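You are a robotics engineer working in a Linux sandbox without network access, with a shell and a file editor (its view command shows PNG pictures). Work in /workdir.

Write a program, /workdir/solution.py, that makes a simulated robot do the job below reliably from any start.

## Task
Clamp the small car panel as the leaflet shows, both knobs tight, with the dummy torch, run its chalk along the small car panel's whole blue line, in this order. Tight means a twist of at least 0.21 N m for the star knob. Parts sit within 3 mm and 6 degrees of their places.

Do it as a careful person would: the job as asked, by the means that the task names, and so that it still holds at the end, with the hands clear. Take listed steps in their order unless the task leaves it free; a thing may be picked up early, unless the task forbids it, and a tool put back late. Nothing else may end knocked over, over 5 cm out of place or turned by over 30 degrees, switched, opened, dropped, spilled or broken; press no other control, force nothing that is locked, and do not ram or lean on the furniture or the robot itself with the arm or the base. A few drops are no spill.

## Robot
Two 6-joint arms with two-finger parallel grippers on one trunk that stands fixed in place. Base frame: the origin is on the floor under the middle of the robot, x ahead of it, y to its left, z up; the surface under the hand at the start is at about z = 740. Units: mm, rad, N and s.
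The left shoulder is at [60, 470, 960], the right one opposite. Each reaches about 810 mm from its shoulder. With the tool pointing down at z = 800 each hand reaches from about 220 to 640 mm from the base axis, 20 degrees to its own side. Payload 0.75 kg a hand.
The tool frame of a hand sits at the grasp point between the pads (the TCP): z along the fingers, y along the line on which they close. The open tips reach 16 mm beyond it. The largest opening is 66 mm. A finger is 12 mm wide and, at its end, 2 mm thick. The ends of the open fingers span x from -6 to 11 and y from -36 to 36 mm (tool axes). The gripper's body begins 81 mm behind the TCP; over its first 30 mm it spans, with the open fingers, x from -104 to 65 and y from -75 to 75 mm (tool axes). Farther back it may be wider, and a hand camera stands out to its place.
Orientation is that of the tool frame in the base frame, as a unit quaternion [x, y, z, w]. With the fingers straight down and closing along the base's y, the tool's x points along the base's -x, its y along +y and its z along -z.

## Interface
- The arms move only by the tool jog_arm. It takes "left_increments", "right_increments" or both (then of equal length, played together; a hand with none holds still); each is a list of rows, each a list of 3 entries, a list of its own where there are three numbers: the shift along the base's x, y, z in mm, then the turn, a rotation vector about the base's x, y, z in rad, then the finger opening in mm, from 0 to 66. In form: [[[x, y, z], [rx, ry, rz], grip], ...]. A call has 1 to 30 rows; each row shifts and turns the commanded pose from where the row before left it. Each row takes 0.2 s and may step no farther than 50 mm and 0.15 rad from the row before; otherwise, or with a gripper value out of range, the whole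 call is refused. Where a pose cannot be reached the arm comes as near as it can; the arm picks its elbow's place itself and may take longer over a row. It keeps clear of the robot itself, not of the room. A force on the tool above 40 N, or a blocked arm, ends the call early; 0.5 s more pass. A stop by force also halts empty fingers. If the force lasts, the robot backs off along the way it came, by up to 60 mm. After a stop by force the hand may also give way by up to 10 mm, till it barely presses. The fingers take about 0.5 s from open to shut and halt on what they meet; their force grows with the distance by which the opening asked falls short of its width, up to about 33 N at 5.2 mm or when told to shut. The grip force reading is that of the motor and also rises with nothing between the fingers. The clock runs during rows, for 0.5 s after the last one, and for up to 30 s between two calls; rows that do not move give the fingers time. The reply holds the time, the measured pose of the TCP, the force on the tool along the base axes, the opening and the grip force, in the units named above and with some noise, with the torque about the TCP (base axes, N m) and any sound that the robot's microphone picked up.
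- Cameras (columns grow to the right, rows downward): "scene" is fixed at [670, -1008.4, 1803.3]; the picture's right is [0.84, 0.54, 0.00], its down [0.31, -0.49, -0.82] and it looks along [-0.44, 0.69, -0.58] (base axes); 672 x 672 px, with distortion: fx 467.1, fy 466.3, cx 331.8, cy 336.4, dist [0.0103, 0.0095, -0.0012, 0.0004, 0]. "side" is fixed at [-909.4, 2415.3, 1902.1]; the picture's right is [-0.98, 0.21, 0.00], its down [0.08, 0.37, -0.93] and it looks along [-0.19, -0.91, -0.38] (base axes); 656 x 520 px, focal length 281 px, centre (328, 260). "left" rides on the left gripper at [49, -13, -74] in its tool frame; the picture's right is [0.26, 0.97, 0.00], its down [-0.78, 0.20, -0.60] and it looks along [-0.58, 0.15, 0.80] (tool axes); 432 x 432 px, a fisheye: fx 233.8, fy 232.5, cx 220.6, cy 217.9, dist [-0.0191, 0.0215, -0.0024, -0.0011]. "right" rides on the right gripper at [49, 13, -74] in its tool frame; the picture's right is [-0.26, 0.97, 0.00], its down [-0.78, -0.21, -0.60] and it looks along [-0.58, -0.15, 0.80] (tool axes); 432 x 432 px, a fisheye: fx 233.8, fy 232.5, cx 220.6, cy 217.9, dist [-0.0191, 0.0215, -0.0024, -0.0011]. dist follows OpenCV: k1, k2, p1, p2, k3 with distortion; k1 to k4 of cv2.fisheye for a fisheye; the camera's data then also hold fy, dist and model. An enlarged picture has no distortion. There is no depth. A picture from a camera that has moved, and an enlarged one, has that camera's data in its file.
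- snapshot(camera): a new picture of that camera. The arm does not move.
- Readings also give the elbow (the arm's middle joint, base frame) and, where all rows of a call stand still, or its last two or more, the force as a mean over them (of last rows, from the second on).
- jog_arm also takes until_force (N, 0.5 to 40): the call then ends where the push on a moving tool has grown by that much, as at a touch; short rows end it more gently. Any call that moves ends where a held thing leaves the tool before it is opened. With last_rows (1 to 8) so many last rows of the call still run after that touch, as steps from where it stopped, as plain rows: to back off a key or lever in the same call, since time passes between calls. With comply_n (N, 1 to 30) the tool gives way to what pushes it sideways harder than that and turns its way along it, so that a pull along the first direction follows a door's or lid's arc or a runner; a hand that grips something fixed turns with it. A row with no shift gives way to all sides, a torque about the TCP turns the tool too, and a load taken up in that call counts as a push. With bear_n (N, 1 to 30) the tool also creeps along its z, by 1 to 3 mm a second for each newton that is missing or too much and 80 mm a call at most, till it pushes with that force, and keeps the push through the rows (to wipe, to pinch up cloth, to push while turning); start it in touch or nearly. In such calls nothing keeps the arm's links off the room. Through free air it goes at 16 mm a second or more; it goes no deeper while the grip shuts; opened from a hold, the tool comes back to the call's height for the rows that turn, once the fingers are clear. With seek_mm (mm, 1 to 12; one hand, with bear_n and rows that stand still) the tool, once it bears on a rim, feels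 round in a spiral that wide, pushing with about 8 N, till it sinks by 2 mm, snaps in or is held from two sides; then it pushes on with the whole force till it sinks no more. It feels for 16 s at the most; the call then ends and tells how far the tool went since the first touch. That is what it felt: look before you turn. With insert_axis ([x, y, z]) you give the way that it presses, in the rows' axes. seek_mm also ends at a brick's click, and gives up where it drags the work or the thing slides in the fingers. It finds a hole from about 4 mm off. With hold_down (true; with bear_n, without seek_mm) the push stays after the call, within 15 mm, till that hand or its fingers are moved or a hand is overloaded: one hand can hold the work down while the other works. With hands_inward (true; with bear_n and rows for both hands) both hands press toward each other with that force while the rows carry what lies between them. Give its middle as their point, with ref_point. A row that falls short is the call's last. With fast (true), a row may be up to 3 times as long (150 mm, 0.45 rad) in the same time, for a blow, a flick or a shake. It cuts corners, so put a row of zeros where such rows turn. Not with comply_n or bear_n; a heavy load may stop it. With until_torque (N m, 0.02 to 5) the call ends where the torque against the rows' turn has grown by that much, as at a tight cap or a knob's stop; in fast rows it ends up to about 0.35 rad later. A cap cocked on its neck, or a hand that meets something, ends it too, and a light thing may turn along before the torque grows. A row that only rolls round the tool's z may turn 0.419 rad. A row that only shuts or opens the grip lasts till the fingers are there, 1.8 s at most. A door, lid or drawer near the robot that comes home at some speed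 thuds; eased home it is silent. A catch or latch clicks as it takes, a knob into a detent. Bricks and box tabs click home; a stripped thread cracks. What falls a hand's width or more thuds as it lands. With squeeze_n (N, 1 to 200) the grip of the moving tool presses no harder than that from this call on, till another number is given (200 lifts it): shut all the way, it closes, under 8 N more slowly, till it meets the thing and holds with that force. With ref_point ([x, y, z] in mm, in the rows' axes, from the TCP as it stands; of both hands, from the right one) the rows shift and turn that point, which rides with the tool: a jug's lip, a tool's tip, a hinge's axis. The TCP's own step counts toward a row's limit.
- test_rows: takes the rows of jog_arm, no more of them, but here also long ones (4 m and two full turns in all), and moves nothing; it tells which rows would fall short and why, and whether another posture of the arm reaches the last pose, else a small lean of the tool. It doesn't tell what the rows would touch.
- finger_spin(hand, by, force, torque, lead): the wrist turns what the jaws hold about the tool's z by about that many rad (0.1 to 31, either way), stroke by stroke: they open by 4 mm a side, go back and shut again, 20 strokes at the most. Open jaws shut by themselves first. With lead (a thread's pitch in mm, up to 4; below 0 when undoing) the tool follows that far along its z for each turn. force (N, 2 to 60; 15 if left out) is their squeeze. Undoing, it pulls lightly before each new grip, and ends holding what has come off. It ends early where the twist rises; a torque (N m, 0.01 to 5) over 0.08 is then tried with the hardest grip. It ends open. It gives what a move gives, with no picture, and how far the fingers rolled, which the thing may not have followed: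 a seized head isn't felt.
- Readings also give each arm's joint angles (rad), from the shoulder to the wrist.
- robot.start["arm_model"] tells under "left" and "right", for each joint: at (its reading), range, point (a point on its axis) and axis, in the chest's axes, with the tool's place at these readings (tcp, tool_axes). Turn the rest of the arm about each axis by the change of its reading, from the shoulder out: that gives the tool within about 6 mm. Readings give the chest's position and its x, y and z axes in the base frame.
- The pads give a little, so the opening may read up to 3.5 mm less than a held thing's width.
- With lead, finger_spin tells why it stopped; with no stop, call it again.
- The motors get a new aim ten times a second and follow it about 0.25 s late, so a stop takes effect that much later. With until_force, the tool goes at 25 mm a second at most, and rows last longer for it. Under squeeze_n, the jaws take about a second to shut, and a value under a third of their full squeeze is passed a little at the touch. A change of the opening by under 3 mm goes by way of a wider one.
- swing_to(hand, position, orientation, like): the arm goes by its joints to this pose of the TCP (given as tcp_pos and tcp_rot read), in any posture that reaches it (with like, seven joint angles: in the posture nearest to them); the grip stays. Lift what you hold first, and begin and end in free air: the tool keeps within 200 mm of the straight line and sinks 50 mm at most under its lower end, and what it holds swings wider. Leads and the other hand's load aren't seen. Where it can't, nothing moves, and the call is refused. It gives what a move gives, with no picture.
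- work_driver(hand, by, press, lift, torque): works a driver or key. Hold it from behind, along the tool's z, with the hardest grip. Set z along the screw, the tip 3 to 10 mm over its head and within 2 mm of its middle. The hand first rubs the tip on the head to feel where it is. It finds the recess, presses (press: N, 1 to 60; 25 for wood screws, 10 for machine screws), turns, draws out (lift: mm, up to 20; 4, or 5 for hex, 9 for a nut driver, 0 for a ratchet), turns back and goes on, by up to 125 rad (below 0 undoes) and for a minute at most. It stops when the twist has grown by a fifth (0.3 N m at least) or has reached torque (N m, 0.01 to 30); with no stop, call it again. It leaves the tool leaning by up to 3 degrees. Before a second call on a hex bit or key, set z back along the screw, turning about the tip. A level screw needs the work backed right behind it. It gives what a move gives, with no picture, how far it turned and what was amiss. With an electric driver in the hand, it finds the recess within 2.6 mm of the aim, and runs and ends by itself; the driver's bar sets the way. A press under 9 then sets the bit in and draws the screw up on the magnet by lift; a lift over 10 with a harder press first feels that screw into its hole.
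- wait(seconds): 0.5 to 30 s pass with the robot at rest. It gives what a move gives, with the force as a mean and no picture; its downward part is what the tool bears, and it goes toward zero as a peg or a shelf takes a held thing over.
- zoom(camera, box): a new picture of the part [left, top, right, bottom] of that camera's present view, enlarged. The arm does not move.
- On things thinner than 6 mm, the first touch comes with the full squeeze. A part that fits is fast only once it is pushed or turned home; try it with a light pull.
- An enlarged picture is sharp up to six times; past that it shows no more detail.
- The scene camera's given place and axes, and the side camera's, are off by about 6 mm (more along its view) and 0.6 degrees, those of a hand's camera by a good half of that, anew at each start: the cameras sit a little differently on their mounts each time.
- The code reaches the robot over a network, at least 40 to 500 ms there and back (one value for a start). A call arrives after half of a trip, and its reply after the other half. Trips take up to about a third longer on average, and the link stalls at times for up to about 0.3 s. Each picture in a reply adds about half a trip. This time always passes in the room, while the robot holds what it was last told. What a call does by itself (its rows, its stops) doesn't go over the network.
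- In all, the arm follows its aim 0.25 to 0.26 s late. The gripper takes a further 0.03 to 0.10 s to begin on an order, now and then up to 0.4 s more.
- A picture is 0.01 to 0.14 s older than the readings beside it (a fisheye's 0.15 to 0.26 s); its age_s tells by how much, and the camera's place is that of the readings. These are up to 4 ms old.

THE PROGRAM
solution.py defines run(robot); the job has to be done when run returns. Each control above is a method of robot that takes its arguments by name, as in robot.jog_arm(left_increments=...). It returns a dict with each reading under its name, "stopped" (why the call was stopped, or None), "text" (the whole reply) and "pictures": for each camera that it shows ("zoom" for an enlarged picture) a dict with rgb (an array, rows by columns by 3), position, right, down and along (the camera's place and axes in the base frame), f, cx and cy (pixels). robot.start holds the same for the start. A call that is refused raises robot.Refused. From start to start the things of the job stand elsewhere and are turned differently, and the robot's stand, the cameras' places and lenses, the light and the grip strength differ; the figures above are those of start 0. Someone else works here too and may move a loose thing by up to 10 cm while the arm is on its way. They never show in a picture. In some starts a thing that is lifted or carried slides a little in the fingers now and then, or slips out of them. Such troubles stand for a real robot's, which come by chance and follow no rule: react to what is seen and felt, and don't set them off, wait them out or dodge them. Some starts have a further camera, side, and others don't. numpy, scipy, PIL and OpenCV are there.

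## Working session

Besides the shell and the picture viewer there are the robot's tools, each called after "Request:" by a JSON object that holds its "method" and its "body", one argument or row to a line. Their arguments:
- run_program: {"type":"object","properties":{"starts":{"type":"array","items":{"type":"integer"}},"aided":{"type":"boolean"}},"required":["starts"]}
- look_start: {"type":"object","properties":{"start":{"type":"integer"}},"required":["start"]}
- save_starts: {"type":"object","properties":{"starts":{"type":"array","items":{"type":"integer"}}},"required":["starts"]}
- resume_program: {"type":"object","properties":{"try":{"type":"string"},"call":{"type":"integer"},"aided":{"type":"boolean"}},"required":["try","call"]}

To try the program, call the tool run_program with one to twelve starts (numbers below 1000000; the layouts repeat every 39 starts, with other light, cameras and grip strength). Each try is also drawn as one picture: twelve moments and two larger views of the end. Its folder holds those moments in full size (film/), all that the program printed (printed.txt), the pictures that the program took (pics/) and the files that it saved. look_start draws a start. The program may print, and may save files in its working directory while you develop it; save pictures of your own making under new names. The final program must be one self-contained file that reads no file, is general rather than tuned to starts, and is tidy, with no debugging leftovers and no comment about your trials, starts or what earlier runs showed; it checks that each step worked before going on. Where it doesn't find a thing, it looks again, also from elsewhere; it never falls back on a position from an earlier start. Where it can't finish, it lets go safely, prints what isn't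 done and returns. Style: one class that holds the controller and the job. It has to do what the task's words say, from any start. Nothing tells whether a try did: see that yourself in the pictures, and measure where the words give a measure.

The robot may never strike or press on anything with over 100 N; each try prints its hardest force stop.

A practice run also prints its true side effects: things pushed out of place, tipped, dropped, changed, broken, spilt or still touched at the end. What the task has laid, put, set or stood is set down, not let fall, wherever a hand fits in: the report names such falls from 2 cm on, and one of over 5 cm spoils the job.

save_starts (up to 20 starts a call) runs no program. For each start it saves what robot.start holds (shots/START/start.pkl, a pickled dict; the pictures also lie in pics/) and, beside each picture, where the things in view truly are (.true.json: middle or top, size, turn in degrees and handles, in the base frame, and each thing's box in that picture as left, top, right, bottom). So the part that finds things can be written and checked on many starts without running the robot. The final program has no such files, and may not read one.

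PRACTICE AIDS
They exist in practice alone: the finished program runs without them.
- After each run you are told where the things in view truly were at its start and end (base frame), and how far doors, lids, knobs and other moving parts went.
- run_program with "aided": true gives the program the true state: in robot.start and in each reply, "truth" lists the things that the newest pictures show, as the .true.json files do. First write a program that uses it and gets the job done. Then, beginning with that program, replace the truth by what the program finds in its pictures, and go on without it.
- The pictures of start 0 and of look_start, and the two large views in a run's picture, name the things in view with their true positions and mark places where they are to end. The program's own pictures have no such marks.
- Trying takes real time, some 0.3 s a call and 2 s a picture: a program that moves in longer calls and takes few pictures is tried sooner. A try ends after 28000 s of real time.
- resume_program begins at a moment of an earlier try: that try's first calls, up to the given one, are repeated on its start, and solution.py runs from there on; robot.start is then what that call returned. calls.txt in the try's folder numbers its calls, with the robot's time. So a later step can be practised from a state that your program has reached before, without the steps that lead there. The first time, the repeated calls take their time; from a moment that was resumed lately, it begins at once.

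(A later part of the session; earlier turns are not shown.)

```bash
cd /workdir && cat src/3_vision.py src/4_maps.py src/5_motion.py
```

```text
# ---------------------------------------------------------------- pictures

def project(picture, points):
    """The pixels of points given in the base frame."""
    x, y, z = np.moveaxis(apply(inv(picture.pose), points), -1, 0)
    if picture.fisheye is None:
        scale = 1 / np.maximum(z, 1e-3)
    else:
        radius = np.hypot(x, y) + 1e-9
        angle = np.arctan2(radius, z)
        scale = angle * np.polyval(picture.fisheye, angle ** 2) / radius
    return np.stack([x * scale, y * scale], -1) * picture.focal + picture.centre


def unproject(picture, pixels, z):
    """The points at a height that these pixels show."""
    flat = (np.asarray(pixels, float) - picture.centre) / picture.focal
    if picture.fisheye is not None:
        angle = radius = norm(flat, axis=-1, keepdims=True) + 1e-9
        for _ in range(5):
            angle = radius / np.polyval(picture.fisheye, angle ** 2)
        flat = flat * np.tan(angle) / radius
    rays = flat @ picture.pose[:3, :2].T + picture.pose[:3, 2]
    return picture.pose[:3, 3] + rays * (z - picture.pose[2, 3]) / np.minimum(rays[..., 2:], -1e-3)


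def framed(picture, pixels):
    inside = ((pixels > 4) & (pixels < np.array(picture.image.shape[1::-1]) - 5)).all(-1)
    if picture.fisheye is not None:
        inside &= norm((pixels - picture.centre) / picture.focal, axis=-1) < 0.99
    return inside


def sample(image, pixels, method=cv2.INTER_LINEAR):
    return cv2.remap(image, pixels.astype(np.float32), None, method, borderMode=cv2.BORDER_REPLICATE)


def hidden(eye, points, form, pose, margin):
    """Which points a shape hides from the eye."""
    eye, points = apply(inv(pose), eye), apply(inv(pose), points)
    result = np.zeros(len(points), bool)
    for planes in form.solids:
        rate = (points - eye) @ planes[:, :3].T
        cut = (margin - planes[:, :3] @ eye - planes[:, 3]) / np.where(np.abs(rate) < 1e-9, 1e-9, rate)
        result |= np.where(rate < 0, cut, 0).max(1, initial=0) < np.where(rate >= 0, cut, 1).min(1, initial=1)
    return result


def outline(form, eye):
    """A shape's edges, with the sides of its cones as they look from the eye."""
    pieces = [form.edges]
    for x, y, z0, z1, r0, r1 in form.cones:
        ratio = (r0 + (r1 - r0) * (eye[2] - z0) / (z1 - z0)) / (np.hypot(eye[0] - x, eye[1] - y) + 1e-9)
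        for side in (-1, 1) if abs(ratio) < 1 else ():
            angle = np.arctan2(eye[1] - y, eye[0] - x) + side * np.arccos(ratio)
            marks = apply(shift(x, y) @ turn(Z, angle), np.linspace([r0, 0, z0], [r1, 0, z1], int(z1 - z0) + 2))
            pieces.append(np.stack([marks[:-1], marks[1:]], 1))
    return np.concatenate(pieces)


def visible(picture, form, pose, screens=()):
    """The bits of a shape's edges that a picture should show; screens are (shape, pose) pairs that may hide them."""
    eye = picture.pose[:3, 3]
    pieces = outline(form, apply(inv(pose), eye))
    points = apply(pose, pieces.mean(1))
    keep = np.flatnonzero(framed(picture, project(picture, points)))
    keep = keep[~hidden(eye, points[keep], form, pose, -0.1)]
    for screen in [*picture.screens, *screens]:
        keep = keep[~hidden(eye, points[keep], *screen, 0.7)]
    ends = project(picture, apply(pose, pieces[keep]))
    along = ends[:, 1] - ends[:, 0]
    length = norm(along, axis=1) + 1e-9
    return Bag(pieces=pieces[keep], points=pieces[keep].mean(1), pixels=ends.mean(1), weight=np.minimum(length / 3, 1),
               normals=along[:, ::-1] * [-1, 1] / length[:, None])


def edge_peaks(picture, bits, reach):
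    """Where the picture has edges along each bit's normal, and how plain they are (0 to 1)."""
    steps = np.arange(-reach - 2, reach + 3)
    lines = bits.pixels[:, None] + steps[:, None] * bits.normals[:, None]
    along = bits.normals[:, None, ::-1] * [1, -1]
    values = sum(sample(picture.image, lines + side * along, cv2.INTER_CUBIC) for side in (-1, 0, 1)) / 3
    slope = norm(values[:, 2:] - values[:, :-2], axis=2) / 2
    before, here, after = slope[:, :-2], slope[:, 1:-1], slope[:, 2:]
    peak = (here >= before) & (here > after) & (here > 2)
    places = steps[2:-2] + peak * 0.5 * (before - after) / np.minimum(before - 2 * here + after, -1e-6)
    return places, peak * here ** 2 / (here ** 2 + 36)


def drift(picture, bits, pose):
    """How far each bit has moved along its normal at a pose, and the slope of that for the pose's six freedoms."""
    probes = bits.points + np.vstack([np.zeros(3), 0.01 * np.eye(3)])[:, None]
    moved = ((project(picture, apply(pose, probes)) - bits.pixels) * bits.normals).sum(-1)
    slope = 100 * (moved[1:] - moved[0]).T
    return moved[0], np.c_[slope, np.cross(bits.points, slope)]


def fit(pictures, form, guess, doubt, blurs, screens=(), start=None):
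    """Move a shape till its edges lie on those in the pictures, forgiving first wide and then narrow misses (mm).

    Gives the pose, its covariance, the share of the edges that were found and how many that is.
    """
    pose = guess if start is None else start
    prior = inv(doubt)
    for blur in blurs:
        views = []
        for picture in pictures:
            bits = visible(picture, form, pose, screens)
            if len(bits.points):
                distance = np.median(norm(apply(pose, bits.points) - picture.pose[:3, 3], axis=1))
                width = np.clip(blur * picture.focal[0] / distance, 1, 16)
                views.append((picture, bits, width, *edge_peaks(picture, bits, int(2.5 * width + 1))))
        for _ in range(3):
            stiffness, pull = prior.copy(), -prior @ untwist(inv(guess) @ pose)
            found = sought = 1e-9
            for picture, bits, width, places, plainness in views:
                moved, slope = drift(picture, bits, pose)
                misses = places - moved[:, None]
                merits = plainness * np.exp(-0.5 * (misses / width) ** 2)
                best = np.arange(len(merits)), merits.argmax(1)
                weight = bits.weight * merits[best]
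                stiffness += slope.T @ (slope * weight[:, None]) / (0.7 * width) ** 2
                pull += slope.T @ (weight * misses[best]) / (0.7 * width) ** 2
                found += weight.sum()
                sought += bits.weight.sum()
            pose = pose @ twist(np.linalg.solve(stiffness, pull))
    return Bag(pose=pose, doubt=inv(stiffness), score=found / (sought + 2), found=found)


def grain(picture):
    """For each pixel, the direction of its edge (as a doubled angle), scaled by how plain the edge is."""
    if picture.grain is None:
        smooth = cv2.GaussianBlur(picture.image, (0, 0), 0.8)
        gx, gy = cv2.Sobel(smooth, -1, 1, 0) / 8, cv2.Sobel(smooth, -1, 0, 1) / 8
        xx, xy, yy = (gx * gx).sum(2), (gx * gy).sum(2), (gy * gy).sum(2)
        picture.grain = np.dstack([xx - yy, 2 * xy]) / (xx + yy + 25)[..., None]
    return picture.grain


def rate(picture, form, pose, moves, screens=()):
    """How well a shape matches a picture after each of many small moves in its own frame."""
    bits = visible(picture, form, pose, screens)
    if len(bits.points) < 8:
        return np.zeros(len(moves))
    some = slice(None, None, len(bits.points) // 120 + 1)
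    first, second = (project(picture, apply(pose @ moves, bits.pieces[some, end])) for end in (0, 1))
    dx, dy = np.moveaxis(second - first, -1, 0)
    seen = sample(grain(picture), (first + second) / 2)
    match = (seen[..., 0] * (dy * dy - dx * dx) - seen[..., 1] * 2 * dx * dy) / (dx * dx + dy * dy + 1e-9)
    return match @ bits.weight[some] / (bits.weight[some].sum() + 1)


def distance_to(form, pose, points):
    """How far points lie outside a shape, at least."""
    points = apply(inv(pose), points)
    result = norm(points - form.middle, axis=-1) - form.radius
    near = result < 70
    result[near] = np.min([(points[near] @ planes[:, :3].T + planes[:, 3]).max(1) for planes in form.solids], 0)
    return result


# ---------------------------------------------------------------- the bench from above

CELL = 2.0
TERRACES = np.r_[0:30:5, 40:260:20]
MAP_X, MAP_Y = np.meshgrid(np.arange(180, 900, CELL), np.arange(-700, 720, CELL))


def cell_of(points):
    """The map's (row, column) indices of points."""
    index = np.round((np.asarray(points)[..., :2] - [MAP_X[0, 0], MAP_Y[0, 0]]) / CELL).astype(int)
    return np.clip(index[..., 1], 0, MAP_X.shape[0] - 1), np.clip(index[..., 0], 0, MAP_X.shape[1] - 1)


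def depth(mask):
    """How far each cell lies within a mask."""
    return CELL * np.minimum(cv2.distanceTransform(np.uint8(mask), cv2.DIST_L2, 5), 999)


def grown(mask, margin):
    return depth(mask == 0) <= margin if margin >= 0 else depth(mask) > -margin


def hull_of(mask):
    """The convex hull of a mask, without its specks and hairs."""
    mask = cv2.morphologyEx(np.uint8(mask), cv2.MORPH_OPEN, np.ones((3, 3)))
    _, labels, stats, _ = cv2.connectedComponentsWithStats(mask)
    points = cv2.findNonZero(mask * (stats[labels, cv2.CC_STAT_AREA] > 800))
    return cv2.fillConvexPoly(0 * mask, cv2.convexHull(points), 1) > 0


def open_view(picture):
    """1 for the pixels that the fingers leave free."""
    rows, columns = picture.image.shape[:2]
    mask = framed(picture, np.dstack(np.meshgrid(range(columns), range(rows)))) > silhouette(picture, *picture.screens[0])
    return cv2.erode(np.float32(mask), np.ones((5, 5)))


def from_above(picture, layers, z):
    """Layers of a picture laid out on the map at a height, and how well the picture shows each cell."""
    points = np.dstack([MAP_X, MAP_Y, np.full(MAP_X.shape, z)])
    pixels = project(picture, points)
    rays = picture.pose[:3, 3] - points
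    return sample(layers, pixels), sample(open_view(picture), pixels) * (rays[..., 2] / norm(rays, axis=2)) ** 4


def overlay(pictures, layers, z):
    views = [from_above(picture, layer, z) for picture, layer in zip(pictures, layers)]
    total = sum(np.atleast_3d(values) * weight[..., None] for values, weight in views)
    return total / (sum(weight for _, weight in views)[..., None] + 0.01)


def tint(colours):
    """Log ratios of red to green and of green to blue, and log brightness."""
    red, green, blue = np.moveaxis(np.log(colours + 8), -1, 0)
    return np.stack([red - green, green - blue, (red + green + blue) / 3], -1)


def coloured(picture, name):
    """1 for the pixels of a colour. Tints count from that of the jig's plate, in units of the wood's yellowness."""
    if picture.hues is None:
        picture.hues = (tint(picture.image)[..., :2] - picture.arm.cast) / picture.arm.warmth
    red, yellow = picture.hues[..., 0], picture.hues[..., 1]
    window = np.ones((int(picture.focal[0] / 8),) * 2)
    warmer = cv2.morphologyEx(cv2.blur(yellow, (3, 3)), cv2.MORPH_TOPHAT, window)
    return np.float32(dict(wood=(np.abs(yellow - 1.05) < 0.4) & (np.abs(red - 0.52 * yellow) < 0.22),
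                           blue=(yellow < -0.4) & (red < -0.2),
                           grey=(np.abs(yellow - 0.15) < 0.5) & (np.abs(red) < 0.35),
                           yellow=(yellow > 0.9) & (yellow - 1.9 * red > 0.55),
                           gold=(yellow + warmer > 2.1) & (red > 0.25 * yellow),
                           amber=(yellow > 1.7) & (red < 0.36 * yellow),
                           red=red - 0.52 * yellow > 1.3)[name])


def silhouette(picture, form, pose):
    mask = np.zeros(picture.image.shape[:2], np.uint8)
    for corners in form.hulls:
        pixels = np.clip(project(picture, apply(pose, corners)), -9999, 9999)
        cv2.fillConvexPoly(mask, cv2.convexHull(pixels.round().astype(np.int32)), 1)
    return mask


def contrast(picture, kind, pose, screens):
    """How much more of a part's colour lies within its silhouette than just round it."""
    free = open_view(picture)
    for screen in screens:
        free *= 1 - silhouette(picture, *screen)
    inner = silhouette(picture, SHAPES[kind], pose)
    pixels = picture.focal[0] / norm(pose[:3, 3] - picture.pose[:3, 3])
    distance = cv2.distanceTransform(1 - inner, cv2.DIST_L2, 3)
    outer = (distance > 1 + pixels) & (distance < 3 + 6 * pixels)
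    colour = coloured(picture, PARTS[kind].colour)
    within, without = ((colour * free * zone).sum() / ((free * zone).sum() + 1) for zone in (inner, outer))
    return within - without


def patch(width, length, yaw, size):
    """A map kernel that is 1 inside a turned rectangle."""
    x, y = np.meshgrid(*[np.arange(-size, size + 1) * CELL] * 2)
    across, along = x * np.cos(yaw) + y * np.sin(yaw), y * np.cos(yaw) - x * np.sin(yaw)
    return np.float32((np.abs(across) <= width / 2) & (np.abs(along) <= length / 2))


def rectangles(mask, width, length, border, count, allowed=True):
    """The poses (at height 0) where a rectangle best fills a mask while a border round it stays out."""
    size = int((np.hypot(width, length) / 2 + 1.5 * border) / CELL)
    yaws = around(72)[:36] if width != length else [0.0]
    best, best_yaw = np.full(mask.shape, -1.0), np.zeros(mask.shape)
    for yaw in yaws:
        inner = patch(width, length, yaw, size)
        outer = patch(width + 2 * border, length + 2 * border, yaw, size) - inner
        score = cv2.filter2D(np.float32(mask), -1, inner / inner.sum() - outer / outer.sum())
        best_yaw[score > best] = yaw
        best = np.maximum(best, score)
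    poses, best = [], best * allowed
    while len(poses) < count and best.max() > 0.06:
        cell = np.unravel_index(best.argmax(), best.shape)
        poses.append(shift(MAP_X[cell], MAP_Y[cell]) @ turn(Z, best_yaw[cell]))
        local = apply(inv(poses[-1]), np.dstack([MAP_X, MAP_Y, 0 * MAP_X]))
        best[(np.abs(local[..., 0]) < width) & (np.abs(local[..., 1]) < max(0.7 * length, width))] = 0
    return poses


class Job:
    """Drives the robot through the job. A step that cannot be done raises RuntimeError."""

    def __init__(self, robot):
        self.robot = robot
        self.readings = dict(robot.start)
        self.arms = [self.new_arm('left', 1), self.new_arm('right', -1)]
        self.table = 740.0
        self.jig = self.room = self.clue = None
        self.doubt = np.diag(np.r_[FLAWS, FLAWS, 20, 20, 2, 0.06] ** 2)
        self.things = []

    def new_arm(self, name, side):
        start = self.robot.start
        camera = start['pictures'][name]
        mount = shift(*camera['position'])
        mount[:3, :3] = Rotation.from_matrix(np.column_stack([camera[k] for k in ('right', 'down', 'along')])).as_matrix()
        arm = Bag(name=name, side=side, shoulder=np.add(start['chest position'], start['arm_model'][name]['point'][1]),
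                  flaws=np.zeros(8), sense=np.zeros(6), heading=np.zeros(2), grip=OPEN, held=None, in_hand=None, parked=False)
        arm.command = self.read_tool(arm)
        arm.mount = inv(arm.command) @ mount
        return arm

    # ------------------------------------------------------------ readings

    def reading(self, arm, name):
        return np.array(self.readings[f'{arm.name}_{name}'])

    def read_tool(self, arm):
        pose = shift(*self.reading(arm, 'tcp_pos'))
        pose[:3, :3] = Rotation.from_quat(self.reading(arm, 'tcp_rot')).as_matrix()
        return pose

    def tool(self, arm):
        return true_tool(arm, self.read_tool(arm), arm.flaws)

    def picture(self, arm, box=None):
        """A picture from a hand's camera, or an enlarged part of it."""
        if box is None:
            data = self.robot.snapshot(camera=arm.name)['pictures'][arm.name]
        else:
            data = self.robot.zoom(camera=arm.name, box=[int(value) for value in box])['pictures']['zoom']
        picture = Bag(image=cv2.GaussianBlur(np.float32(data['rgb']), (0, 0), 0.8), grain=None, hues=None, arm=arm,
                      focal=np.array([data['f'], data.get('fy', data['f'])]),
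                      centre=np.array([data['cx'], data['cy']]) - 0.5,
                      fisheye=[*data['dist'][::-1], 1] if data.get('model') == 'fisheye' else None,
                      read=self.read_tool(arm), opening=float(self.reading(arm, 'width')))
        if box is None:
            arm.sample = picture
        return self.register(picture)

    @staticmethod
    def register(picture):
        """Work out where a picture was taken from, by what is known of its arm."""
        tool = true_tool(picture.arm, picture.read, picture.arm.flaws)
        picture.pose = tool @ picture.arm.mount
        picture.screens = [(finger_shape(picture.opening), tool)]
        return picture

    def close_up(self, wide, point, radius):
        """An enlarged picture of what lies within a radius of a point."""
        size = np.array(wide.image.shape[1::-1])
        half = np.clip(radius * wide.focal[0] / norm(point - wide.pose[:3, 3]), 36, 120)
        middle = np.clip(project(wide, point), half, size - half)
        return self.picture(wide.arm, [*(middle - half), *(middle + half)])

    # ------------------------------------------------------------ moving

    def send(self, arm, commands, rests=0, **options):
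        """Jog through commanded poses. Gives the reason if the robot stopped early."""
        rows, last = [], arm.command
        for command in commands:
            step = gap(last, command)
            count = int(max(norm(step[:3]) / 48, norm(step[3:]) / 0.145)) + 1
            rows += [step / count] * count
            last = command
        rows += [np.zeros(6)] * rests
        for first in range(0, len(rows), 30):
            batch = np.round(rows[first:first + 30], 6)
            options[f'{arm.name}_increments'] = [[row[:3], row[3:], float(arm.grip)] for row in batch.tolist()]
            self.readings.update(self.robot.jog_arm(**options))
            if self.readings['stopped']:
                arm.command = self.read_tool(arm)
                break
            for row in batch:
                arm.command = nudged(arm.command, row)
        self.mind_load(arm)
        return self.readings['stopped']

    def follow(self, arm, route, pace=35.0, rests=0):
        """Go through joint readings, at so many mm a row, aiming ahead by what the joints will trail."""
        here = inverse(arm, self.read_tool(arm))
        load = 0 if arm.held is None else HOLDS[arm.held.kind].weight
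        commands = []
        for goal in route:
            change = goal - here
            marks = forward(arm, np.linspace(here, goal, 4))
            steps = np.array([gap(a, b) for a, b in zip(marks, marks[1:])])
            count = int(max(norm(steps[:, :3], axis=1).sum(), 280 * norm(steps[:, 3:], axis=1).sum()) / pace) + 1
            for joints in np.linspace(here, goal, count + 1)[1:]:
                arm.sense = np.clip(arm.sense + change / count / 0.003, -1, 1)
                commands.append(forward(arm, joints + lead(joints, arm.sense, load)))
            here = goal
        arm.heading = np.zeros(2)
        return self.send(arm, commands, rests)

    def set_grip(self, arm, opening):
        arm.grip = opening
        self.send(arm, [], rests=2)

    def rest_pose(self, arm):
        return facing(arm, arm.shoulder + [230, 0, 70], 0)

    def swing(self, arm, pose):
        """Go to a pose by the robot's own planner, after which the commanded pose is known exactly."""
        self.readings.update(self.robot.swing_to(hand=arm.name, position=pose[:3, 3].tolist(),
                                                 orientation=Rotation.from_matrix(pose[:3, :3]).as_quat().tolist()))
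        arm.command = self.read_tool(arm) if self.readings['stopped'] else pose
```

```bash
cd /workdir && cat src/6_calib.py src/7_find.py src/8_plan.py
```

```text
    # ------------------------------------------------------------ calibration

    @staticmethod
    def find_mount(arm, pictures):
        """Find where a camera sits on its hand from where the fingertips show."""
        nominal = arm.mount
        doubt = spread(3, 0.005, nominal)
        hand = np.eye(4)
        for blurs, trust in (((6, 4, 2.5, 1.5), 0.2), ((2, 1, 0.5, 0.2), 1)):
            stiffness, pull = inv(doubt), np.zeros(6)
            for picture in pictures:
                view = Bag(**{**vars(picture), 'pose': nominal, 'screens': []})
                result = fit([view], finger_shape(picture.opening), np.eye(4), doubt, blurs, start=hand)
                weight = trust * result.score ** 8
                stiffness += weight * (inv(result.doubt) - inv(doubt))
                pull += weight * inv(result.doubt) @ untwist(result.pose)
            hand = twist(np.linalg.solve(stiffness, pull))
        arm.mount = inv(hand) @ nominal

    def sight_jig(self, picture, jig):
        """Fit the jig in a picture, allowing for what is still unknown about the arm and about its place."""
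        arm = self.register(picture).arm
        tool = picture.pose @ inv(arm.mount)
        first = 0 if arm is self.arms[0] else 8
        effect = np.zeros((6, 20))
        effect[[0, 1, 2, 5], range(16, 20)] = 1
        for column, other in enumerate(true_tool(arm, picture.read, arm.flaws + 1e-5 * np.eye(8))):
            effect[:, first + column] = untwist(inv(jig) @ tool @ inv(other) @ jig) / 1e-5
        doubt = effect @ self.doubt @ effect.T + spread(1, 0.005, inv(jig) @ tool)
        blur = np.clip(2 * np.sqrt(doubt[0, 0] + doubt[1, 1]), 4, 16)
        result = fit([picture], SHAPES['jig'], jig, doubt, np.geomspace(blur, 0.8, 8))
        result.effect, result.prior, result.guess = effect, doubt, jig
        return result

    def learn(self, sight):
        """Improve both arms' flaws and the jig's pose by one sight of the jig (a Kalman update)."""
        gain = self.doubt @ sight.effect.T @ inv(sight.prior)
        change = gain @ untwist(inv(sight.guess) @ sight.pose)
        self.doubt = self.doubt - gain @ (sight.prior - sight.doubt) @ gain.T
        for arm, part in zip(self.arms, change[:16].reshape(2, 8)):
            arm.flaws = arm.flaws + part
        self.jig = sight.guess @ shift(*change[16:19]) @ turn(Z, change[19])

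    def view_of(self, picture, kind, pose):
        """How much of a thing's edges a picture shows, in pixels."""
        return 3 * visible(picture, SHAPES[kind], pose).weight.sum()

    def find_jig(self, pictures):
        """Look for a grey plate of the jig's size, and take it if the jig's edges are there."""
        grey = [np.float32(norm(tint(picture.image)[..., :2], axis=2) < 0.16) for picture in pictures]
        mask = overlay(pictures, grey, self.table + PLATE)[..., 0]
        sights = []
        for place in rectangles(mask, 300, 210, 30, 2):
            place = shift(z=self.table) @ place
            for picture in sorted(pictures, key=lambda picture: -self.view_of(picture, 'jig', place))[:2]:
                sights += [self.sight_jig(picture, place @ turn(Z, yaw)) for yaw in (0, np.pi)]
        self.trace('jig', [round(s.score, 2) for s in sights])  #DBG
        best = max(sights, key=lambda sight: sight.score, default=None)
        if best is None or best.score < 0.55:
            return False
        self.learn(best)
        return True

    def calibrate(self, picture):
        if self.view_of(self.register(picture), 'jig', self.jig) > 350:
            sight = self.sight_jig(picture, self.jig)
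            miss = untwist(inv(self.jig) @ sight.pose)
            self.trace('calib', picture.arm.name, round(sight.score, 2), int(sight.found), round(miss @ inv(sight.prior) @ miss, 1), miss * [1, 1, 1, 1e3, 1e3, 1e3])  #DBG
            if sight.score > 0.55 and miss @ inv(sight.prior) @ miss < 30:
                self.learn(sight)

    def learn_colours(self, arm, pictures):
        plate, bench = [], []
        for picture in pictures:
            tints, free = tint(picture.image)[..., :2], open_view(picture) > 0
            plate.append(tints[free & (silhouette(picture, SHAPES['jig'], self.jig) > 0)])
            bench.append(tints[free])
        arm.cast = np.median(np.vstack(plate), 0)
        yellowness = np.vstack(bench)[:, 1] - arm.cast[1]
        arm.warmth = np.median(yellowness[yellowness > 0.14])

    def trace(self, *words):  #DBG
        print(*words)  #DBG

    # ------------------------------------------------------------ finding things

    def solids(self, *ignored):
        """The (shape, pose) pairs of the jig and of the known things that no hand holds."""
        skip = [*ignored, *(arm.held for arm in self.arms)]
        return [(SHAPES['jig'], self.jig)] + [(SHAPES[thing.kind], self.pose_of(thing)) for thing in self.things
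                                              if not any(thing is other for other in skip)]

    def pose_of(self, thing):
        return thing.pose if thing.seat is None else self.jig @ thing.seat

    def screens(self, picture, point, *ignored):
        """The solids that may stand between a camera and what lies round a point."""
        line = np.linspace(point, picture.pose[:3, 3], 12)
        return [(form, pose) for form, pose in self.solids(*ignored)
                if norm(line - apply(pose, form.middle), axis=1).min() < form.radius + 90]

    @staticmethod
    def spot(picture, thing, reach, sway, screens):
        """Fit a loose thing that rests within a reach (mm) and a sway (rad) of its pose."""
        form, way = SHAPES[thing.kind], PARTS[thing.kind].stances[thing.stance]
        guess = settled(thing)
        step = max(2 * norm(guess[:3, 3] - picture.pose[:3, 3]) / picture.focal[0], reach / 8)
        x, y, yaw = grid(*(np.linspace(-half, half, 2 * int(half / pitch) + 1) * (half >= pitch) for half, pitch in
                           ((reach, step), (reach, step), (min(sway, way.period / 2), 1.5 * step / form.radius))))
        moves = inv(way.rest) @ shift(x, y) @ turn(Z, yaw) @ way.rest
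        guess = guess @ moves[rate(picture, form, guess, moves, screens).argmax()]
        doubt = spread([3, 3, 1.5], [0.5 / form.radius, 0.5 / form.radius, 0.1 if way.period else 0.001], inv(way.rest))
        return fit([picture], form, guess, doubt, np.geomspace(max(step, 1.5), 0.35, 5), screens)

    def examine(self, pictures, kind, number, place):
        """Fit a part in a stance at a proposed place, in the pictures that show it best, and judge its merit."""
        form, way = SHAPES[kind], PARTS[kind].stances[number]
        middle = apply(place @ way.rest, form.middle)
        views = []
        for picture in pictures:
            screens = self.screens(picture, middle)
            ray = picture.pose[:3, 3] - middle
            size = visible(picture, form, place @ way.rest, screens).weight.sum()
            if size > 10:
                views.append((size * ray[2] / norm(ray) ** 2, picture, screens))
        views = sorted(views, key=lambda view: -view[0])[:3]
        best = Bag(merit=0)
        for yaw in (0, np.pi)[:1 + (way.period > np.pi)] if views else ():
            thing = Bag(kind=kind, stance=number, pose=place @ turn(Z, yaw) @ way.rest, seat=None, failed=[])
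            merits = []
            for _, picture, screens in views:
                sight = self.spot(picture, thing, *((7, 0) if merits else (14, 9 / form.radius)), screens)
                if not merits:
                    thing.pose = sight.pose
                share = contrast(picture, kind, sight.pose, screens) / (0.08 if kind == 'torch' else 0.5)
                merits.append(sight.score * np.clip(share, 0, 1))
            thing.merit = np.average(merits, weights=[view[0] for view in views])
            best = max(best, thing, key=lambda one: one.merit)
        return best

    def search(self, pictures, kind):
        """The parts of a kind that the pictures show and that are not known yet, the likeliest first."""
        layers = [coloured(picture, PARTS[kind].colour) for picture in pictures]
        allowed = self.bench & ~self.built_up & ~self.footprints(self.solids()[1:], 2)
        found = []
        for number, way in enumerate(PARTS[kind].stances):
            mask = overlay(pictures, layers, self.table + 3 + way.height)[..., 0]
            for place in rectangles(mask, *way.size, 10, 4 if max(way.size) > 50 else 8, allowed):
                place = shift(z=self.ground[cell_of(place[:2, 3])]) @ place
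                found.append(self.examine(pictures, kind, number, place))
        kept = []
        self.cands = found  #DBG
        self.trace('search', kind, *[(c.pose[:2, 3].round().tolist(), c.stance, round(float(c.merit), 2)) for c in found if c.merit > .4])  #DBG
        for thing in sorted(found, key=lambda thing: -thing.merit):
            if thing.merit > 0.5 and all(norm(self.middle(thing) - self.middle(other)) > 20 for other in kept):
                kept.append(thing)
        return kept

    def middle(self, thing):
        return apply(self.pose_of(thing), SHAPES[thing.kind].middle)

    @staticmethod
    def footprints(solids, margin):
        mask = np.zeros(MAP_X.shape, np.uint8)
        for form, pose in solids:
            rows, columns = cell_of(apply(pose, form.corners))
            cv2.fillConvexPoly(mask, cv2.convexHull(np.c_[columns, rows]), 1)
        return grown(mask, margin)

    def map_ground(self, pictures):
        """Map the bench, the trays on it, and the cells where either shows bare."""
        wood, blue = (overlay(pictures, [coloured(picture, name) for picture in pictures], self.table + z)[..., 0]
                      for name, z in (('wood', 0), ('blue', 7)))
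        self.bare = wood + blue > 0.3
        self.bench = np.maximum.accumulate(np.maximum.accumulate(hull_of(wood > 0.6)[::-1], 0), 1)[::-1]
        self.built_up = np.zeros(MAP_X.shape, bool)
        self.trays = np.zeros(MAP_X.shape, bool)
        count, labels, stats, _ = cv2.connectedComponentsWithStats(np.uint8((blue > 0.4) & self.bench))
        for label in range(1, count):
            if stats[label, cv2.CC_STAT_AREA] * CELL ** 2 > 15000:
                self.trays |= hull_of(labels == label)
        self.ground = self.table + 5.0 * self.trays + PLATE * self.footprints(self.solids()[:1], 0)

    def map_heights(self):
        """How high the bench may be built up at each cell: tray rims, and clutter as steep as it is wide."""
        rims = self.trays & (depth(self.trays) < 9)
        clutter = grown(self.bench, -30) & ~self.bare & ~self.trays & ~self.footprints(self.solids(), 7)
        self.built_up = grown(grown(grown(grown(clutter, -2), 12), -40), 30)
        self.heights = (self.ground + 5.0 * rims + np.clip(2 * (depth(clutter) - CELL), 0, 25)
                        + np.minimum(4 * depth(self.built_up), 250))
        self.room = np.dstack([depth(self.heights < self.table + step) for step in TERRACES])

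    def missing(self, kind):
        return PARTS[kind].count - sum(thing.kind == kind for thing in self.things)

    def take_stock(self, pictures):
        """Find the parts that are missing, as far as the pictures show them."""
        for kind in PARTS:
            if self.missing(kind):
                found = self.search(pictures, kind)[:self.missing(kind)]
                self.things += found
                if found and kind == 'torch' and not found[0].stance:
                    self.things = [thing for thing in self.things if thing.kind != 'holder']
                    self.things.append(Bag(kind='holder', pose=upright(found[0].pose), seat=None))
                self.map_heights()

    # ------------------------------------------------------------ planning

    @staticmethod
    def hand(arm):
        """Balls that cover a hand and what it holds."""
        if arm.held is None:
            return hand_balls(arm.grip)
        form = SHAPES[arm.held.kind]
        points = apply(arm.in_hand, np.vstack([form.edges[::10, 0], form.corners[::3]]))
        return np.vstack([hand_balls(HOLDS[arm.held.kind].width), np.c_[points, np.zeros(len(points))]])

    def gaps(self, arm, tools, balls, floor, ignored=None):
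        """For tool poses, the least gap between the arm and each known solid, and what rises above a floor."""
        points = np.concatenate([apply(tools, balls[:, :3]), forearm_points(arm, tools)], -2)
        radii = np.r_[balls[:, 3], 45, 45, 45]
        gaps = [(distance_to(form, pose, points) - radii).min(-1) for form, pose in self.solids(ignored)]
        levels = self.table + TERRACES
        terrace = np.hypot(self.room[cell_of(points)], np.maximum(points[..., 2:] - levels, 0)) - radii[:, None]
        terrace = np.where(levels > np.reshape(floor, (-1, 1)) + 2.5, terrace.min(-2), 99)
        return np.array(gaps + [terrace.min(-1)])

    def effort(self, arm, thing, poses, holds, rise):
        """The cost of holding a thing at each pose in each way, and of rising from there."""
        tools = poses[..., None, :, :] @ holds
        floor = np.broadcast_to(self.ground[cell_of(poses[..., :2, 3])][..., None], tools.shape[:-2])
        balls = hand_balls(gape(thing.kind))
        cost = np.where(tools[..., Z, Z] < -0.5, (tools[..., Z, X] + 0.3) ** 2 + 4 * tools[..., Z, Y] ** 2, np.inf)
        fine = np.isfinite(cost)
        cost[fine] += (strain(arm, tools[fine]) + strain(arm, shift(z=rise) @ tools[fine])) / 2
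        fine = np.isfinite(cost)
        lowest = (apply(tools[fine], balls[:, :3])[..., Z] - balls[:, 3]).min(-1) - floor[fine]
        gaps = np.min([self.gaps(arm, shift(z=z) @ tools[fine], balls, floor[fine], thing) for z in (0, 20)], 0)
        cost[fine] += np.where(gaps < -5, np.inf, (np.maximum(5 - gaps, 0) / 3) ** 2).sum(0)
        cost[fine] += np.where(lowest < -1.5, np.inf, 2 * np.maximum(1 - lowest, 0))
        return cost

    def plan(self, thing, targets, rise, leaning):
        """Choose the arm, the hold and the goal for a thing: a target, or a free place from which one can be reached."""
        holds, extra = grips(thing.kind, leaning)
        turns = spins(thing.kind)
        starts = settled(thing) @ turns
        takes = np.array([self.effort(arm, thing, starts, holds, 30) + extra for arm in self.arms])
        for tool in thing.failed:
            takes += 3.0 * (norm((starts[:, None] @ holds - tool)[..., :3, :3], axis=(2, 3)) < 0.6)
        gives = np.array([self.effort(arm, thing, targets, holds, rise) for arm in self.arms])
        totals, goals = takes.min(1)[:, None] + gives, targets
        if totals.min() > takes.min() + gives.min() + RELAY_COST:
            stops = self.free_places(thing, thing.stance)
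            rests = np.full((2, *stops.shape[:2], len(holds)), np.inf)
            for side, arm in enumerate(self.arms):
                some = np.union1d(np.argsort(takes[side].min(0))[:30], np.argsort(gives[side].min(0) + extra)[:30])
                rests[side][..., some] = self.effort(arm, thing, stops, holds[some], 30)
            onward = (rests.min(2) + gives.min(1)[:, None] + extra).min((0, 2))
            relayed = takes.min(1)[:, None, None] + rests + onward[:, None, None] + RELAY_COST
            totals = np.concatenate([totals, relayed.reshape(2, -1, len(holds))], 1)
            goals = np.concatenate([targets, stops.reshape(-1, 4, 4)])
        side, goal, hold = np.unravel_index(totals.argmin(), totals.shape)
        spin = turns[takes[side, :, hold].argmin()]
        return Bag(cost=totals.min(), thing=thing, arm=self.arms[side], hold=spin @ holds[hold],
                   goal=goals[goal] @ inv(spin), direct=goal < len(targets))

    def free_places(self, thing, number):
        """Flat, clear places between the arms for a thing in a stance; for each, the poses that hold alike."""
        way = PARTS[thing.kind].stances[number]
        studs = [(Bag(corners=corners), self.jig) for corners in SHAPES['jig'].hulls[1:]]
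        steps = cv2.morphologyEx(self.heights, cv2.MORPH_GRADIENT, np.ones((3, 3))) > 0
        space = depth(grown(self.bench, -25) & ~steps & ~self.built_up
                      & ~self.footprints(self.solids(thing)[1:] + studs, 4))
        turns = spins(thing.kind)[::12 if abs(way.rest[Z, Z]) < 0.9 else HOLDS[thing.kind].spins // 13 + 1]
        x, y, yaw = grid(np.arange(280, 600, 14), np.arange(-400, 400, 14), around(18)[:max(18 // len(turns), 1)])
        places = shift(x, y, self.ground[cell_of(np.c_[x, y])]) @ turn(Z, yaw)
        half = np.abs(apply(way.rest, SHAPES[thing.kind].corners)).max(0)
        area = np.column_stack(grid(*(np.linspace(-side, side, int(side / 7) + 2) for side in half[:2]), [0]))
        margin = space[cell_of(apply(places, area))].min(1)
        order = [index for index in np.argsort(-margin) if margin[index] > 10]
        zones = np.c_[x // 70, y // 70, yaw][order]
        return places[order][np.unique(zones, axis=0, return_index=True)[1], None] @ way.rest @ turns

    def route(self, arm, goal):
        """Joint readings that lead to a pose, as low as may be, over whatever stands between."""
        if self.room is None:
            return [motor_joints(arm, goal)]
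        start = self.tool(arm)
        balls = self.hand(arm)
        options = []
        for inward, height in zip(*grid((0, 100, 200), np.arange(30, 330, 25))):
            corners = [shift(z=max(self.table + height - pose[Z, 3], least)) @ pose
                       for pose, least in ((start, 0), (goal, 12))]
            corners = [within_reach(arm, pose, max(min(norm(wrist(arm, pose)), 598) - inward, 260)) for pose in corners]
            joints = inverse(arm, np.array([start, *corners, goal]))
            marks = np.concatenate([forward(arm, np.linspace(a, b, count))
                                    for a, b, count in zip(joints, joints[1:], (10, 50, 10))])
            gaps = self.gaps(arm, marks, balls, self.table - 5).min(0)
            travelled = np.r_[0, norm(np.diff(apply(marks, balls[:, :3]), axis=0), axis=2).max(1).cumsum()]
            wanted = np.minimum(gaps[0] - 2 + 0.2 * travelled, gaps[-1] - 2 + 0.2 * (travelled[-1] - travelled))
            lack = max((np.minimum(wanted, 25) - gaps).max(), 0)
            options.append((lack + 0.02 * (height + inward), [*corners, goal]))
            if lack == 0:
                break
        best = min(options, key=lambda option: option[0])
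        self.trace('route', round(best[0], 1), len(options), *[p[:3, 3].round() for p in best[1]])  #DBG
        return [motor_joints(arm, pose) for pose in best[1]]
```

```bash
cd /workdir && cat tools/ed.py tools/m.py tools/common.py; ls runs/018_start0; tail -70 runs/018_start11/log.txt
```

```text
def sub(path,*pairs):
    path='/workdir/'+path; s=open(path).read()
    for a,b in zip(pairs[::2],pairs[1::2]):
        assert s.count(a)==1,(path,s.count(a),a)
        s=s.replace(a,b)
    open(path,'w').write(s)
import sys; from common import *
d=sys.argv[1]; cols=int(sys.argv[2]); size=int(sys.argv[3]); ims=[]
files=sorted(glob.glob(f'/workdir/runs/{d}/dbg/*.jpg'))
for a in sys.argv[4:]:
    lo,hi=(a.split('-')*2)[:2]
    ims+=[cv2.imread(f)[...,::-1] for f in files if int(lo)<=int(f[-8:-4])<=int(hi)]
save('/workdir/tmp/a.png',mosaic(ims,cols,size))
import json,pickle,numpy as np,cv2,glob
def load_start(s): return pickle.load(open(f'/workdir/shots/{s}/start.pkl','rb'))
def truth(s):
    best={}
    for c in ['scene','left','right','side']:
        try: t=json.load(open(f'/workdir/shots/{s}/pics/000_{c}.true.json'))['things']
        except: continue
        for x in t:
            if 'foot_top_z' in x: best[(x['name'],tuple(x['centre']))]=x
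    return list(best.values())
def save(name,rgb): cv2.imwrite(name,np.ascontiguousarray(rgb[...,::-1]) if rgb.ndim==3 else rgb)
def mosaic(ims,cols,size=None,labels=None):
    if size: ims=[cv2.resize(i,(size,size) if np.isscalar(size) else size,interpolation=cv2.INTER_AREA) for i in ims]
    ims=[np.ascontiguousarray(i if i.ndim==3 else np.dstack([i]*3)) for i in ims]
    h=max(i.shape[0] for i in ims); w=max(i.shape[1] for i in ims)
    rows=(len(ims)+cols-1)//cols
    out=np.zeros((rows*h,cols*w,3),np.uint8)
    for k,i in enumerate(ims):
        i=i.copy()
        if labels is not None:
            cv2.putText(i,str(labels[k]),(3,14),cv2.FONT_HERSHEY_SIMPLEX,0.5,(0,0,0),3);cv2.putText(i,str(labels[k]),(3,14),cv2.FONT_HERSHEY_SIMPLEX,0.5,(255,255,0),1)
        out[k//cols*h:k//cols*h+i.shape[0],k%cols*w:k%cols*w+i.shape[1]]=i
    return out
def load_pic(path):
    d=json.load(open(path[:-4]+'.json')); d={k:(np.array(v) if isinstance(v,list) else v) for k,v in d.items()}
    d['rgb']=cv2.imread(path)[...,::-1].copy(); return d
COL=[(200,0,0),(0,150,0),(0,0,220),(200,120,0),(150,0,180),(0,160,160),(90,90,90)]
def plot(series,title='',size=(220,170),line=False):
    W,H=size; im=np.full((H,W,3),255,np.uint8)
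    X=np.concatenate([np.ravel(s[0]) for s in series]);Y=np.concatenate([np.ravel(s[1]) for s in series])
    x0,x1,y0,y1=X.min(),X.max()+1e-9,Y.min(),Y.max()+1e-9
    f=lambda x,y:(int(34+(x-x0)/(x1-x0)*(W-40)),int(H-16-(y-y0)/(y1-y0)*(H-32)))
    cv2.rectangle(im,f(x0,y0),f(x1,y1),(200,200,200))
    if x0<0<x1: cv2.line(im,f(0,y0),f(0,y1),(200,200,200))
    if y0<0<y1: cv2.line(im,f(x0,0),f(x1,0),(200,200,200))
    for k,(x,y) in enumerate(series):
        P=[f(a,b) for a,b in zip(x,y)]
        for p in P: cv2.circle(im,p,1 if line else 2,COL[k%7],-1)
        if line and len(P)>1: cv2.polylines(im,[np.array(P)],False,COL[k%7],1,cv2.LINE_AA)
    for t,p in ((title,(40,11)),('%.3g'%y1,(0,22)),('%.3g'%y0,(0,H-16)),('%.3g'%x0,(30,H-3)),('%.3g'%x1,(W-36,H-3))): cv2.putText(im,t,p,0,0.36,(0,0,0),1,cv2.LINE_AA)
    return im
calls.txt
dbg
film
film.png
log.txt
mark_error.pkl
mark_rail1.pkl
mark_survey.pkl
pics
printed.txt
solution.py
24 41 calib left 0.74 375 1.0 [ 0.7 -0.8 -0.2 -3.1 -4.1  1. ]
26 45 calib left 0.73 347 1.5 [ 0.9  0.6  0.   4.4 -0.1  0.7]
28 49 calib left 0.71 300 1.7 [-0.5 -0.2 -0.6 -1.4  0.2  3.3]
30 54 calib left 0.79 335 4.8 [-1.3 -0.4 -0.5 -5.5  5.   2.9]
50 86 calib right 0.71 288 2.1 [ -5.3  -1.5  -5.   25.7  16.9 -20.5]
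50 86 calib right 0.67 245 2.1 [ 1.3 -0.6 -0.5 -0.6 -2.  -5. ]
50 86 calib right 0.84 170 3.5 [-1.6  2.6 -1.2 -1.  -1.   5.5]
50 86 calib right 0.75 132 1.2 [ 0.3 -0.1 -1.3 -1.2 -0.3  1.6]
52 93 calib right 0.74 299 4.9 [ 0.7  0.7 -2.2 -1.4  1.4 -6.2]
54 97 calib right 0.7 285 2.8 [ 0.2 -2.3  1.5 -3.6 -1.3 -5.6]
56 101 calib right 0.67 297 0.9 [ 0.2 -0.3  0.5  1.8  0.5  0.5]
58 105 calib right 0.72 316 0.9 [ 0.5  0.8 -0.5  1.5 -1.9  2.4]
60 110 calib right 0.74 338 2.2 [ 0.  -1.5  1.5 -2.7 -1.7 -4.2]
60 110 search panel ([535.0, 407.0], 0, 0.88)
60 110 search torch ([505.0, -224.0], 0, 0.65)
60 110 search rail ([393.0, 487.0], 0, 0.81) ([388.0, 411.0], 0, 0.75)
60 110 search strap ([467.0, -341.0], 0, 0.78) ([301.0, 15.0], 0, 0.87)
60 110 search knob ([353.0, -54.0], 0, 0.81) ([372.0, 162.0], 0, 0.81)
60 110 search pin ([276.0, 134.0], 0, 0.73) ([473.0, -494.0], 0, 0.48) ([326.0, 101.0], 0, 0.59) ([449.0, -672.0], 1, 0.44) ([420.0, -671.0], 1, 0.57) ([369.0, -672.0], 1, 0.55)
60 110 search collar ([399.0, -175.0], 0, 0.77) ([437.0, -231.0], 0, 0.77) ([500.0, -594.0], 0, 0.41) ([500.0, -494.0], 0, 0.46) ([633.0, -484.0], 0, 0.47)
61 132 MARK survey real 138 cpu 25
61 132 == plan rail left 0.4 tilt 0 0.0 [393.1 487.1 743.8] [523.1 192.4 754.2] True
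61 132 route 0.6 1 [402.  62. 944.] [ 290. -470. 1042.] [ 290. -470. 1030.]
63 139 route 0.6 1 [ 288.  470. 1027.] [402. 486. 832.] [402. 486. 820.]
65 142 locate rail 0.87 [ 0.   0.1 -0.9 -0.2 -0.2 -0. ]
67 145 locate rail 0.81 [-0.6 -0.1  1.  -0.1  0.2  0.1]
67 145   lower [ -2.9  -0.8 -20.7] [0. 0.] [-0.2  0.5  2.1]
68 147   lower [ -1.3  -0.7 -15.6] [-0.2 -0.1] [0.5 0.6 1.9]
69 148   lower [ -0.5  -0.9 -11. ] [0.5 0.3] [ 0.5 -0.   2.6]
70 149   lower [-0.1 -1.  -6.3] [0.  0.6] [0.9 0.6 2.1]
71 150   lower [ 0.7 -0.5 -0.9] [-1.1  0.2] [1.1 0.6 1. ]
72 152   lower [ 0.6 -0.7 -0.2] [-1.   0.3] [0.3 0.5 1.1]
73 153 gripped 29.6 [ 0.3  0.9  0.  -0.3 -0.  -0.4]
75 155 held rail 0.81 [-0.1  0.1  0.4  0.4 -0.3  0.1] w 29.6
75 155 route 3.6 7 [401. 486. 920.] [484. 161. 920.] [484. 161. 862.]
79 167 held rail 0.84 [-0.7 -0.2 -0.6 -0.1  0.4  0. ] w 29.6
79 167 jig 0.72 [-0.6  0.5 -1.4 -0.6 -0.4  0.2]
82 171 held rail 0.82 [-0.  -0.   0.1  0.1 -0.1  0. ] w 29.6
82 171 jig 0.78 [-0.  -0.5  0.3  0.1  0.1 -0.1]
82 171   lower [  0.5  -0.7 -15.2] [0. 0.] [ 0.  -0.4 -1.8]
83 174   lower [ -0.1  -0.9 -13.4] [0.9 0.8] [ 1.6 -0.5 -0.9]
84 175   lower [ -0.2  -0.6 -10.3] [1.1 0.2] [ 0.   0.5 -0.7]
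85 176   lower [-0.6 -0.9 -9. ] [1.1 1.3] [ 1.4  0.2 -0.3]
86 177   lower [-0.2 -0.8 -6.7] [-0.1  0.9] [ 1.1 -0.6 -1. ]
87 179   lower [ 0.  -0.8 -6.4] [-0.2  0.3] [ 0.4 -0.6 -1.1]
88 180   lower [-0.  -0.6 -5.5] [ 0.2 -0.9] [-1.6 -0.1 -0.8]
89 181   lower [ 0.1 -0.8 -3.6] [-0.2 -0.1] [ 0.1  0.9 -1.2]
90 182   lower [ 0.2 -0.8 -3.3] [-0.2 -0.3] [-1.2  0.1 -1.2]
91 183   lower [-0.2 -0.5 -1.2] [0.5 0.3] [-0.   0.4 -0.6]
92 184   lower [-0.  -0.1  0.1] [0.4 0. ] [-0.9 -0.6 -0.6]
92 184   lower [  0.5  -0.5 -56.7] [0. 0.] [-0.9 -0.6 -0.6]
93 186   lower [ -0.2  -0.4 -52.1] [-0.4  0.5] [-0.2  0.7 -1. ]
94 187   lower [ -0.1  -0.1 -47.3] [-0.6  0.7] [ 0.6  1.2 -1.2]
95 188   lower [ -0.1  -0.2 -42.9] [-0.8  1. ] [ 0.7  1.  -1.6]
96 189   lower [ -0.5  -0.2 -40.3] [3.6 3.3] [-0.8  1.1  2.6]
96 189 inserted rail [-0.1 -0.7 37.7 -0.4  0.2  0.4]
98 189 held rail 0.83 [-0.4  0.  -0.1 -0.   1.6 -0. ] w 29.7
98 189 jig 0.86 [ 0.8 -0.1  1.   0.1  0.3 -0.1]
98 189 inserted rail [ 0.1  0.4 36.9  0.9  0.4  0.5]
Traceback (most recent call last):
  File "/workdir/dev/harness.py", line 51, in steps
    for name,f in todo: f(); j.mark(name)
                        ~^^
  File "solution.py", line 5, in <lambda>
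    steps(j,[('survey',j.survey)]+[(k,lambda k=k:j.mount(k[:-1])) for k in 'rail1 rail2 pin1 pin2 panel1 strap1 strap2 collar1 collar2 knob1'.split()])
                                                 ~~~~~~~^^^^^^^^
  File "/workdir/dev/job.py", line 1427, in mount
    raise RuntimeError('insert')
RuntimeError: insert
99 192 MARK error real 202 cpu 26
```

```bash
cd /workdir && python3 tools/m.py 018_start11 2 520 81-82 97-98; grep -n "lower\|inserted\|plan" runs/018_start0/log.txt | tail -32; grep -n "lower\|inserted\|plan" runs/018_start2/log.txt | tail -12
```

```text
81:115 175   lower [ -0.2  -0.8 -10. ] [ 0.2 -0.3] [ 0.1 -1.1  1.8]
82:116 175   lower [-0.4 -0.9 -5.1] [ 0.2 -0.1] [0.1 0.9 1.9]
83:117 176   lower [-0.2 -0.4 -0.1] [-0.9 -0.1] [ 1.7 -0.5  0.9]
88:123 188   lower [  2.1   0.9 -11. ] [0. 0.] [-3.6 -0.9 -1.7]
89:124 189   lower [ 2.8  1.  -6.3] [ 0.4 -1.7] [-8.3 -0.7 -1.3]
90:125 190   lower [-0.3  1.  -5.1] [1.5 0.1] [-7.4 -0.9 -0.2]
91:126 191   lower [-1.2  0.9 -4.3] [5.2 2.3] [-9.  -0.3  3.5]
92:128 194 == plan rail right 0.0 tilt 21 0.0 [349.8 -65.5 740.3] [ 497.5 -100.7  756.4] True
97:134 207   lower [  0.   -1.1 -20.9] [0. 0.] [0.5 0.2 2.1]
98:135 208   lower [  0.4  -1.1 -17.1] [-0.9  1.2] [ 1.5 -0.   1.2]
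99:136 209   lower [  1.9  -0.  -10.3] [-0.4 -0.5] [ 0.1 -0.3  1.7]
100:137 210   lower [ 2.1  0.3 -9.2] [-0.2 -1.6] [-2.3  0.4  1.7]
101:138 211   lower [ 2.9  0.  -7.6] [ 0.6 -3.2] [-5.4  0.4  2.3]
102:139 212   lower [ 1.   0.1 -6.5] [ 0.4 -4.1] [-3.7  0.5  2.3]
103:140 212   lower [ 0.8  0.2 -2.1] [ 0.2 -3.1] [-4.2  0.1  2.3]
104:141 213   lower [-0.  0. -0.] [-0.1 -2.5] [-5.   0.6  2. ]
112:151 228   lower [  0.1   0.  -16.5] [0. 0.] [ 1.2 -0.3  0.1]
113:152 230   lower [  0.5   0.4 -14.3] [-0.8  0.2] [ 1.3 -0.1 -0.7]
114:153 230   lower [ 0.9  0.2 -9.2] [-1.4 -2.2] [-0.9  0.3 -1.3]
115:154 231   lower [ 0.6  0.5 -8.5] [-1.1 -0.8] [-0.7  0.3 -1.4]
116:155 232   lower [ 1.   0.3 -4.5] [-0.2 -2.1] [-3.8  0.4 -0.9]
117:156 233   lower [ 0.7  0.2 -4.3] [-0.3 -2. ] [-3.9  0.6 -1.1]
118:157 234   lower [ 0.9  0.2 -2.2] [ 0.4 -1.1] [-3.4  0.4 -0.5]
119:158 235   lower [ 1.1  0.1 -0.4] [-0.3 -2.2] [-6.  -0.1 -1.1]
120:158 235   lower [  1.4  -0.3 -57.2] [0. 0.] [-6.  -0.1 -1.1]
121:159 236   lower [  1.5  -0.4 -50.8] [-0.8 -1.2] [-5.9  0.4 -1.9]
122:160 237   lower [  1.4  -0.2 -45.4] [-0.4 -1.5] [-6.9 -0.3 -1.5]
123:161 237   lower [  0.4   0.1 -39.9] [ 0.5 -1.4] [-8.1  0.6 -0.8]
124:162 238   lower [ -0.1  -0.6 -36.3] [-0.3  0.6] [-6.3 -0.5 -1.4]
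125:163 239   lower [ -0.4  -0.7 -33.9] [3.5 2.9] [-8.8  2.2  2.2]
126:163 239 inserted rail [-1.2  0.  31.5 -0.8 -0.9 -0.6]
129:165 239 inserted rail [-0.5  0.4 29.8  0.2 -0.3 -0.3]
116:155 268   lower [ 1.6  0.5 -2.9] [ 0.6 -0.4] [-5.   0.3 -0.5]
117:156 269   lower [ 2.   1.1 -2.6] [ 0.6 -0.6] [-6.4 -1.3 -0.4]
118:157 270   lower [ 1.6  1.9 -1. ] [-0.4 -1.9] [-8.1  0.3 -1.3]
119:158 271   lower [1.3 2.1 0.2] [-0.9 -2.9] [-9.2 -0.3 -1.9]
120:158 271   lower [  0.9   2.1 -56.6] [0. 0.] [-9.2 -0.4 -1.9]
121:159 272   lower [  0.8   1.3 -51.7] [-0.7  0.4] [-6.9 -0.  -2.6]
122:160 273   lower [ -0.5   1.  -49.1] [1.6 2.6] [-5.9 -0.3 -0.3]
123:161 274   lower [ -0.4   1.  -44.4] [0.4 2.9] [-4.7 -1.5 -1.5]
124:162 276   lower [ -1.1   1.3 -40.6] [1.  3.9] [-4.1 -1.2 -0.9]
125:163 277   lower [ -1.    1.5 -39.6] [7.2 7.5] [-4.6  1.1  5.3]
126:163 277 inserted rail [-0.2  1.7 36.8 -0.1  1.3 -0.7]
129:165 277 inserted rail [-0.6  2.4 37.1 -0.1  0.8 -0.9]
```

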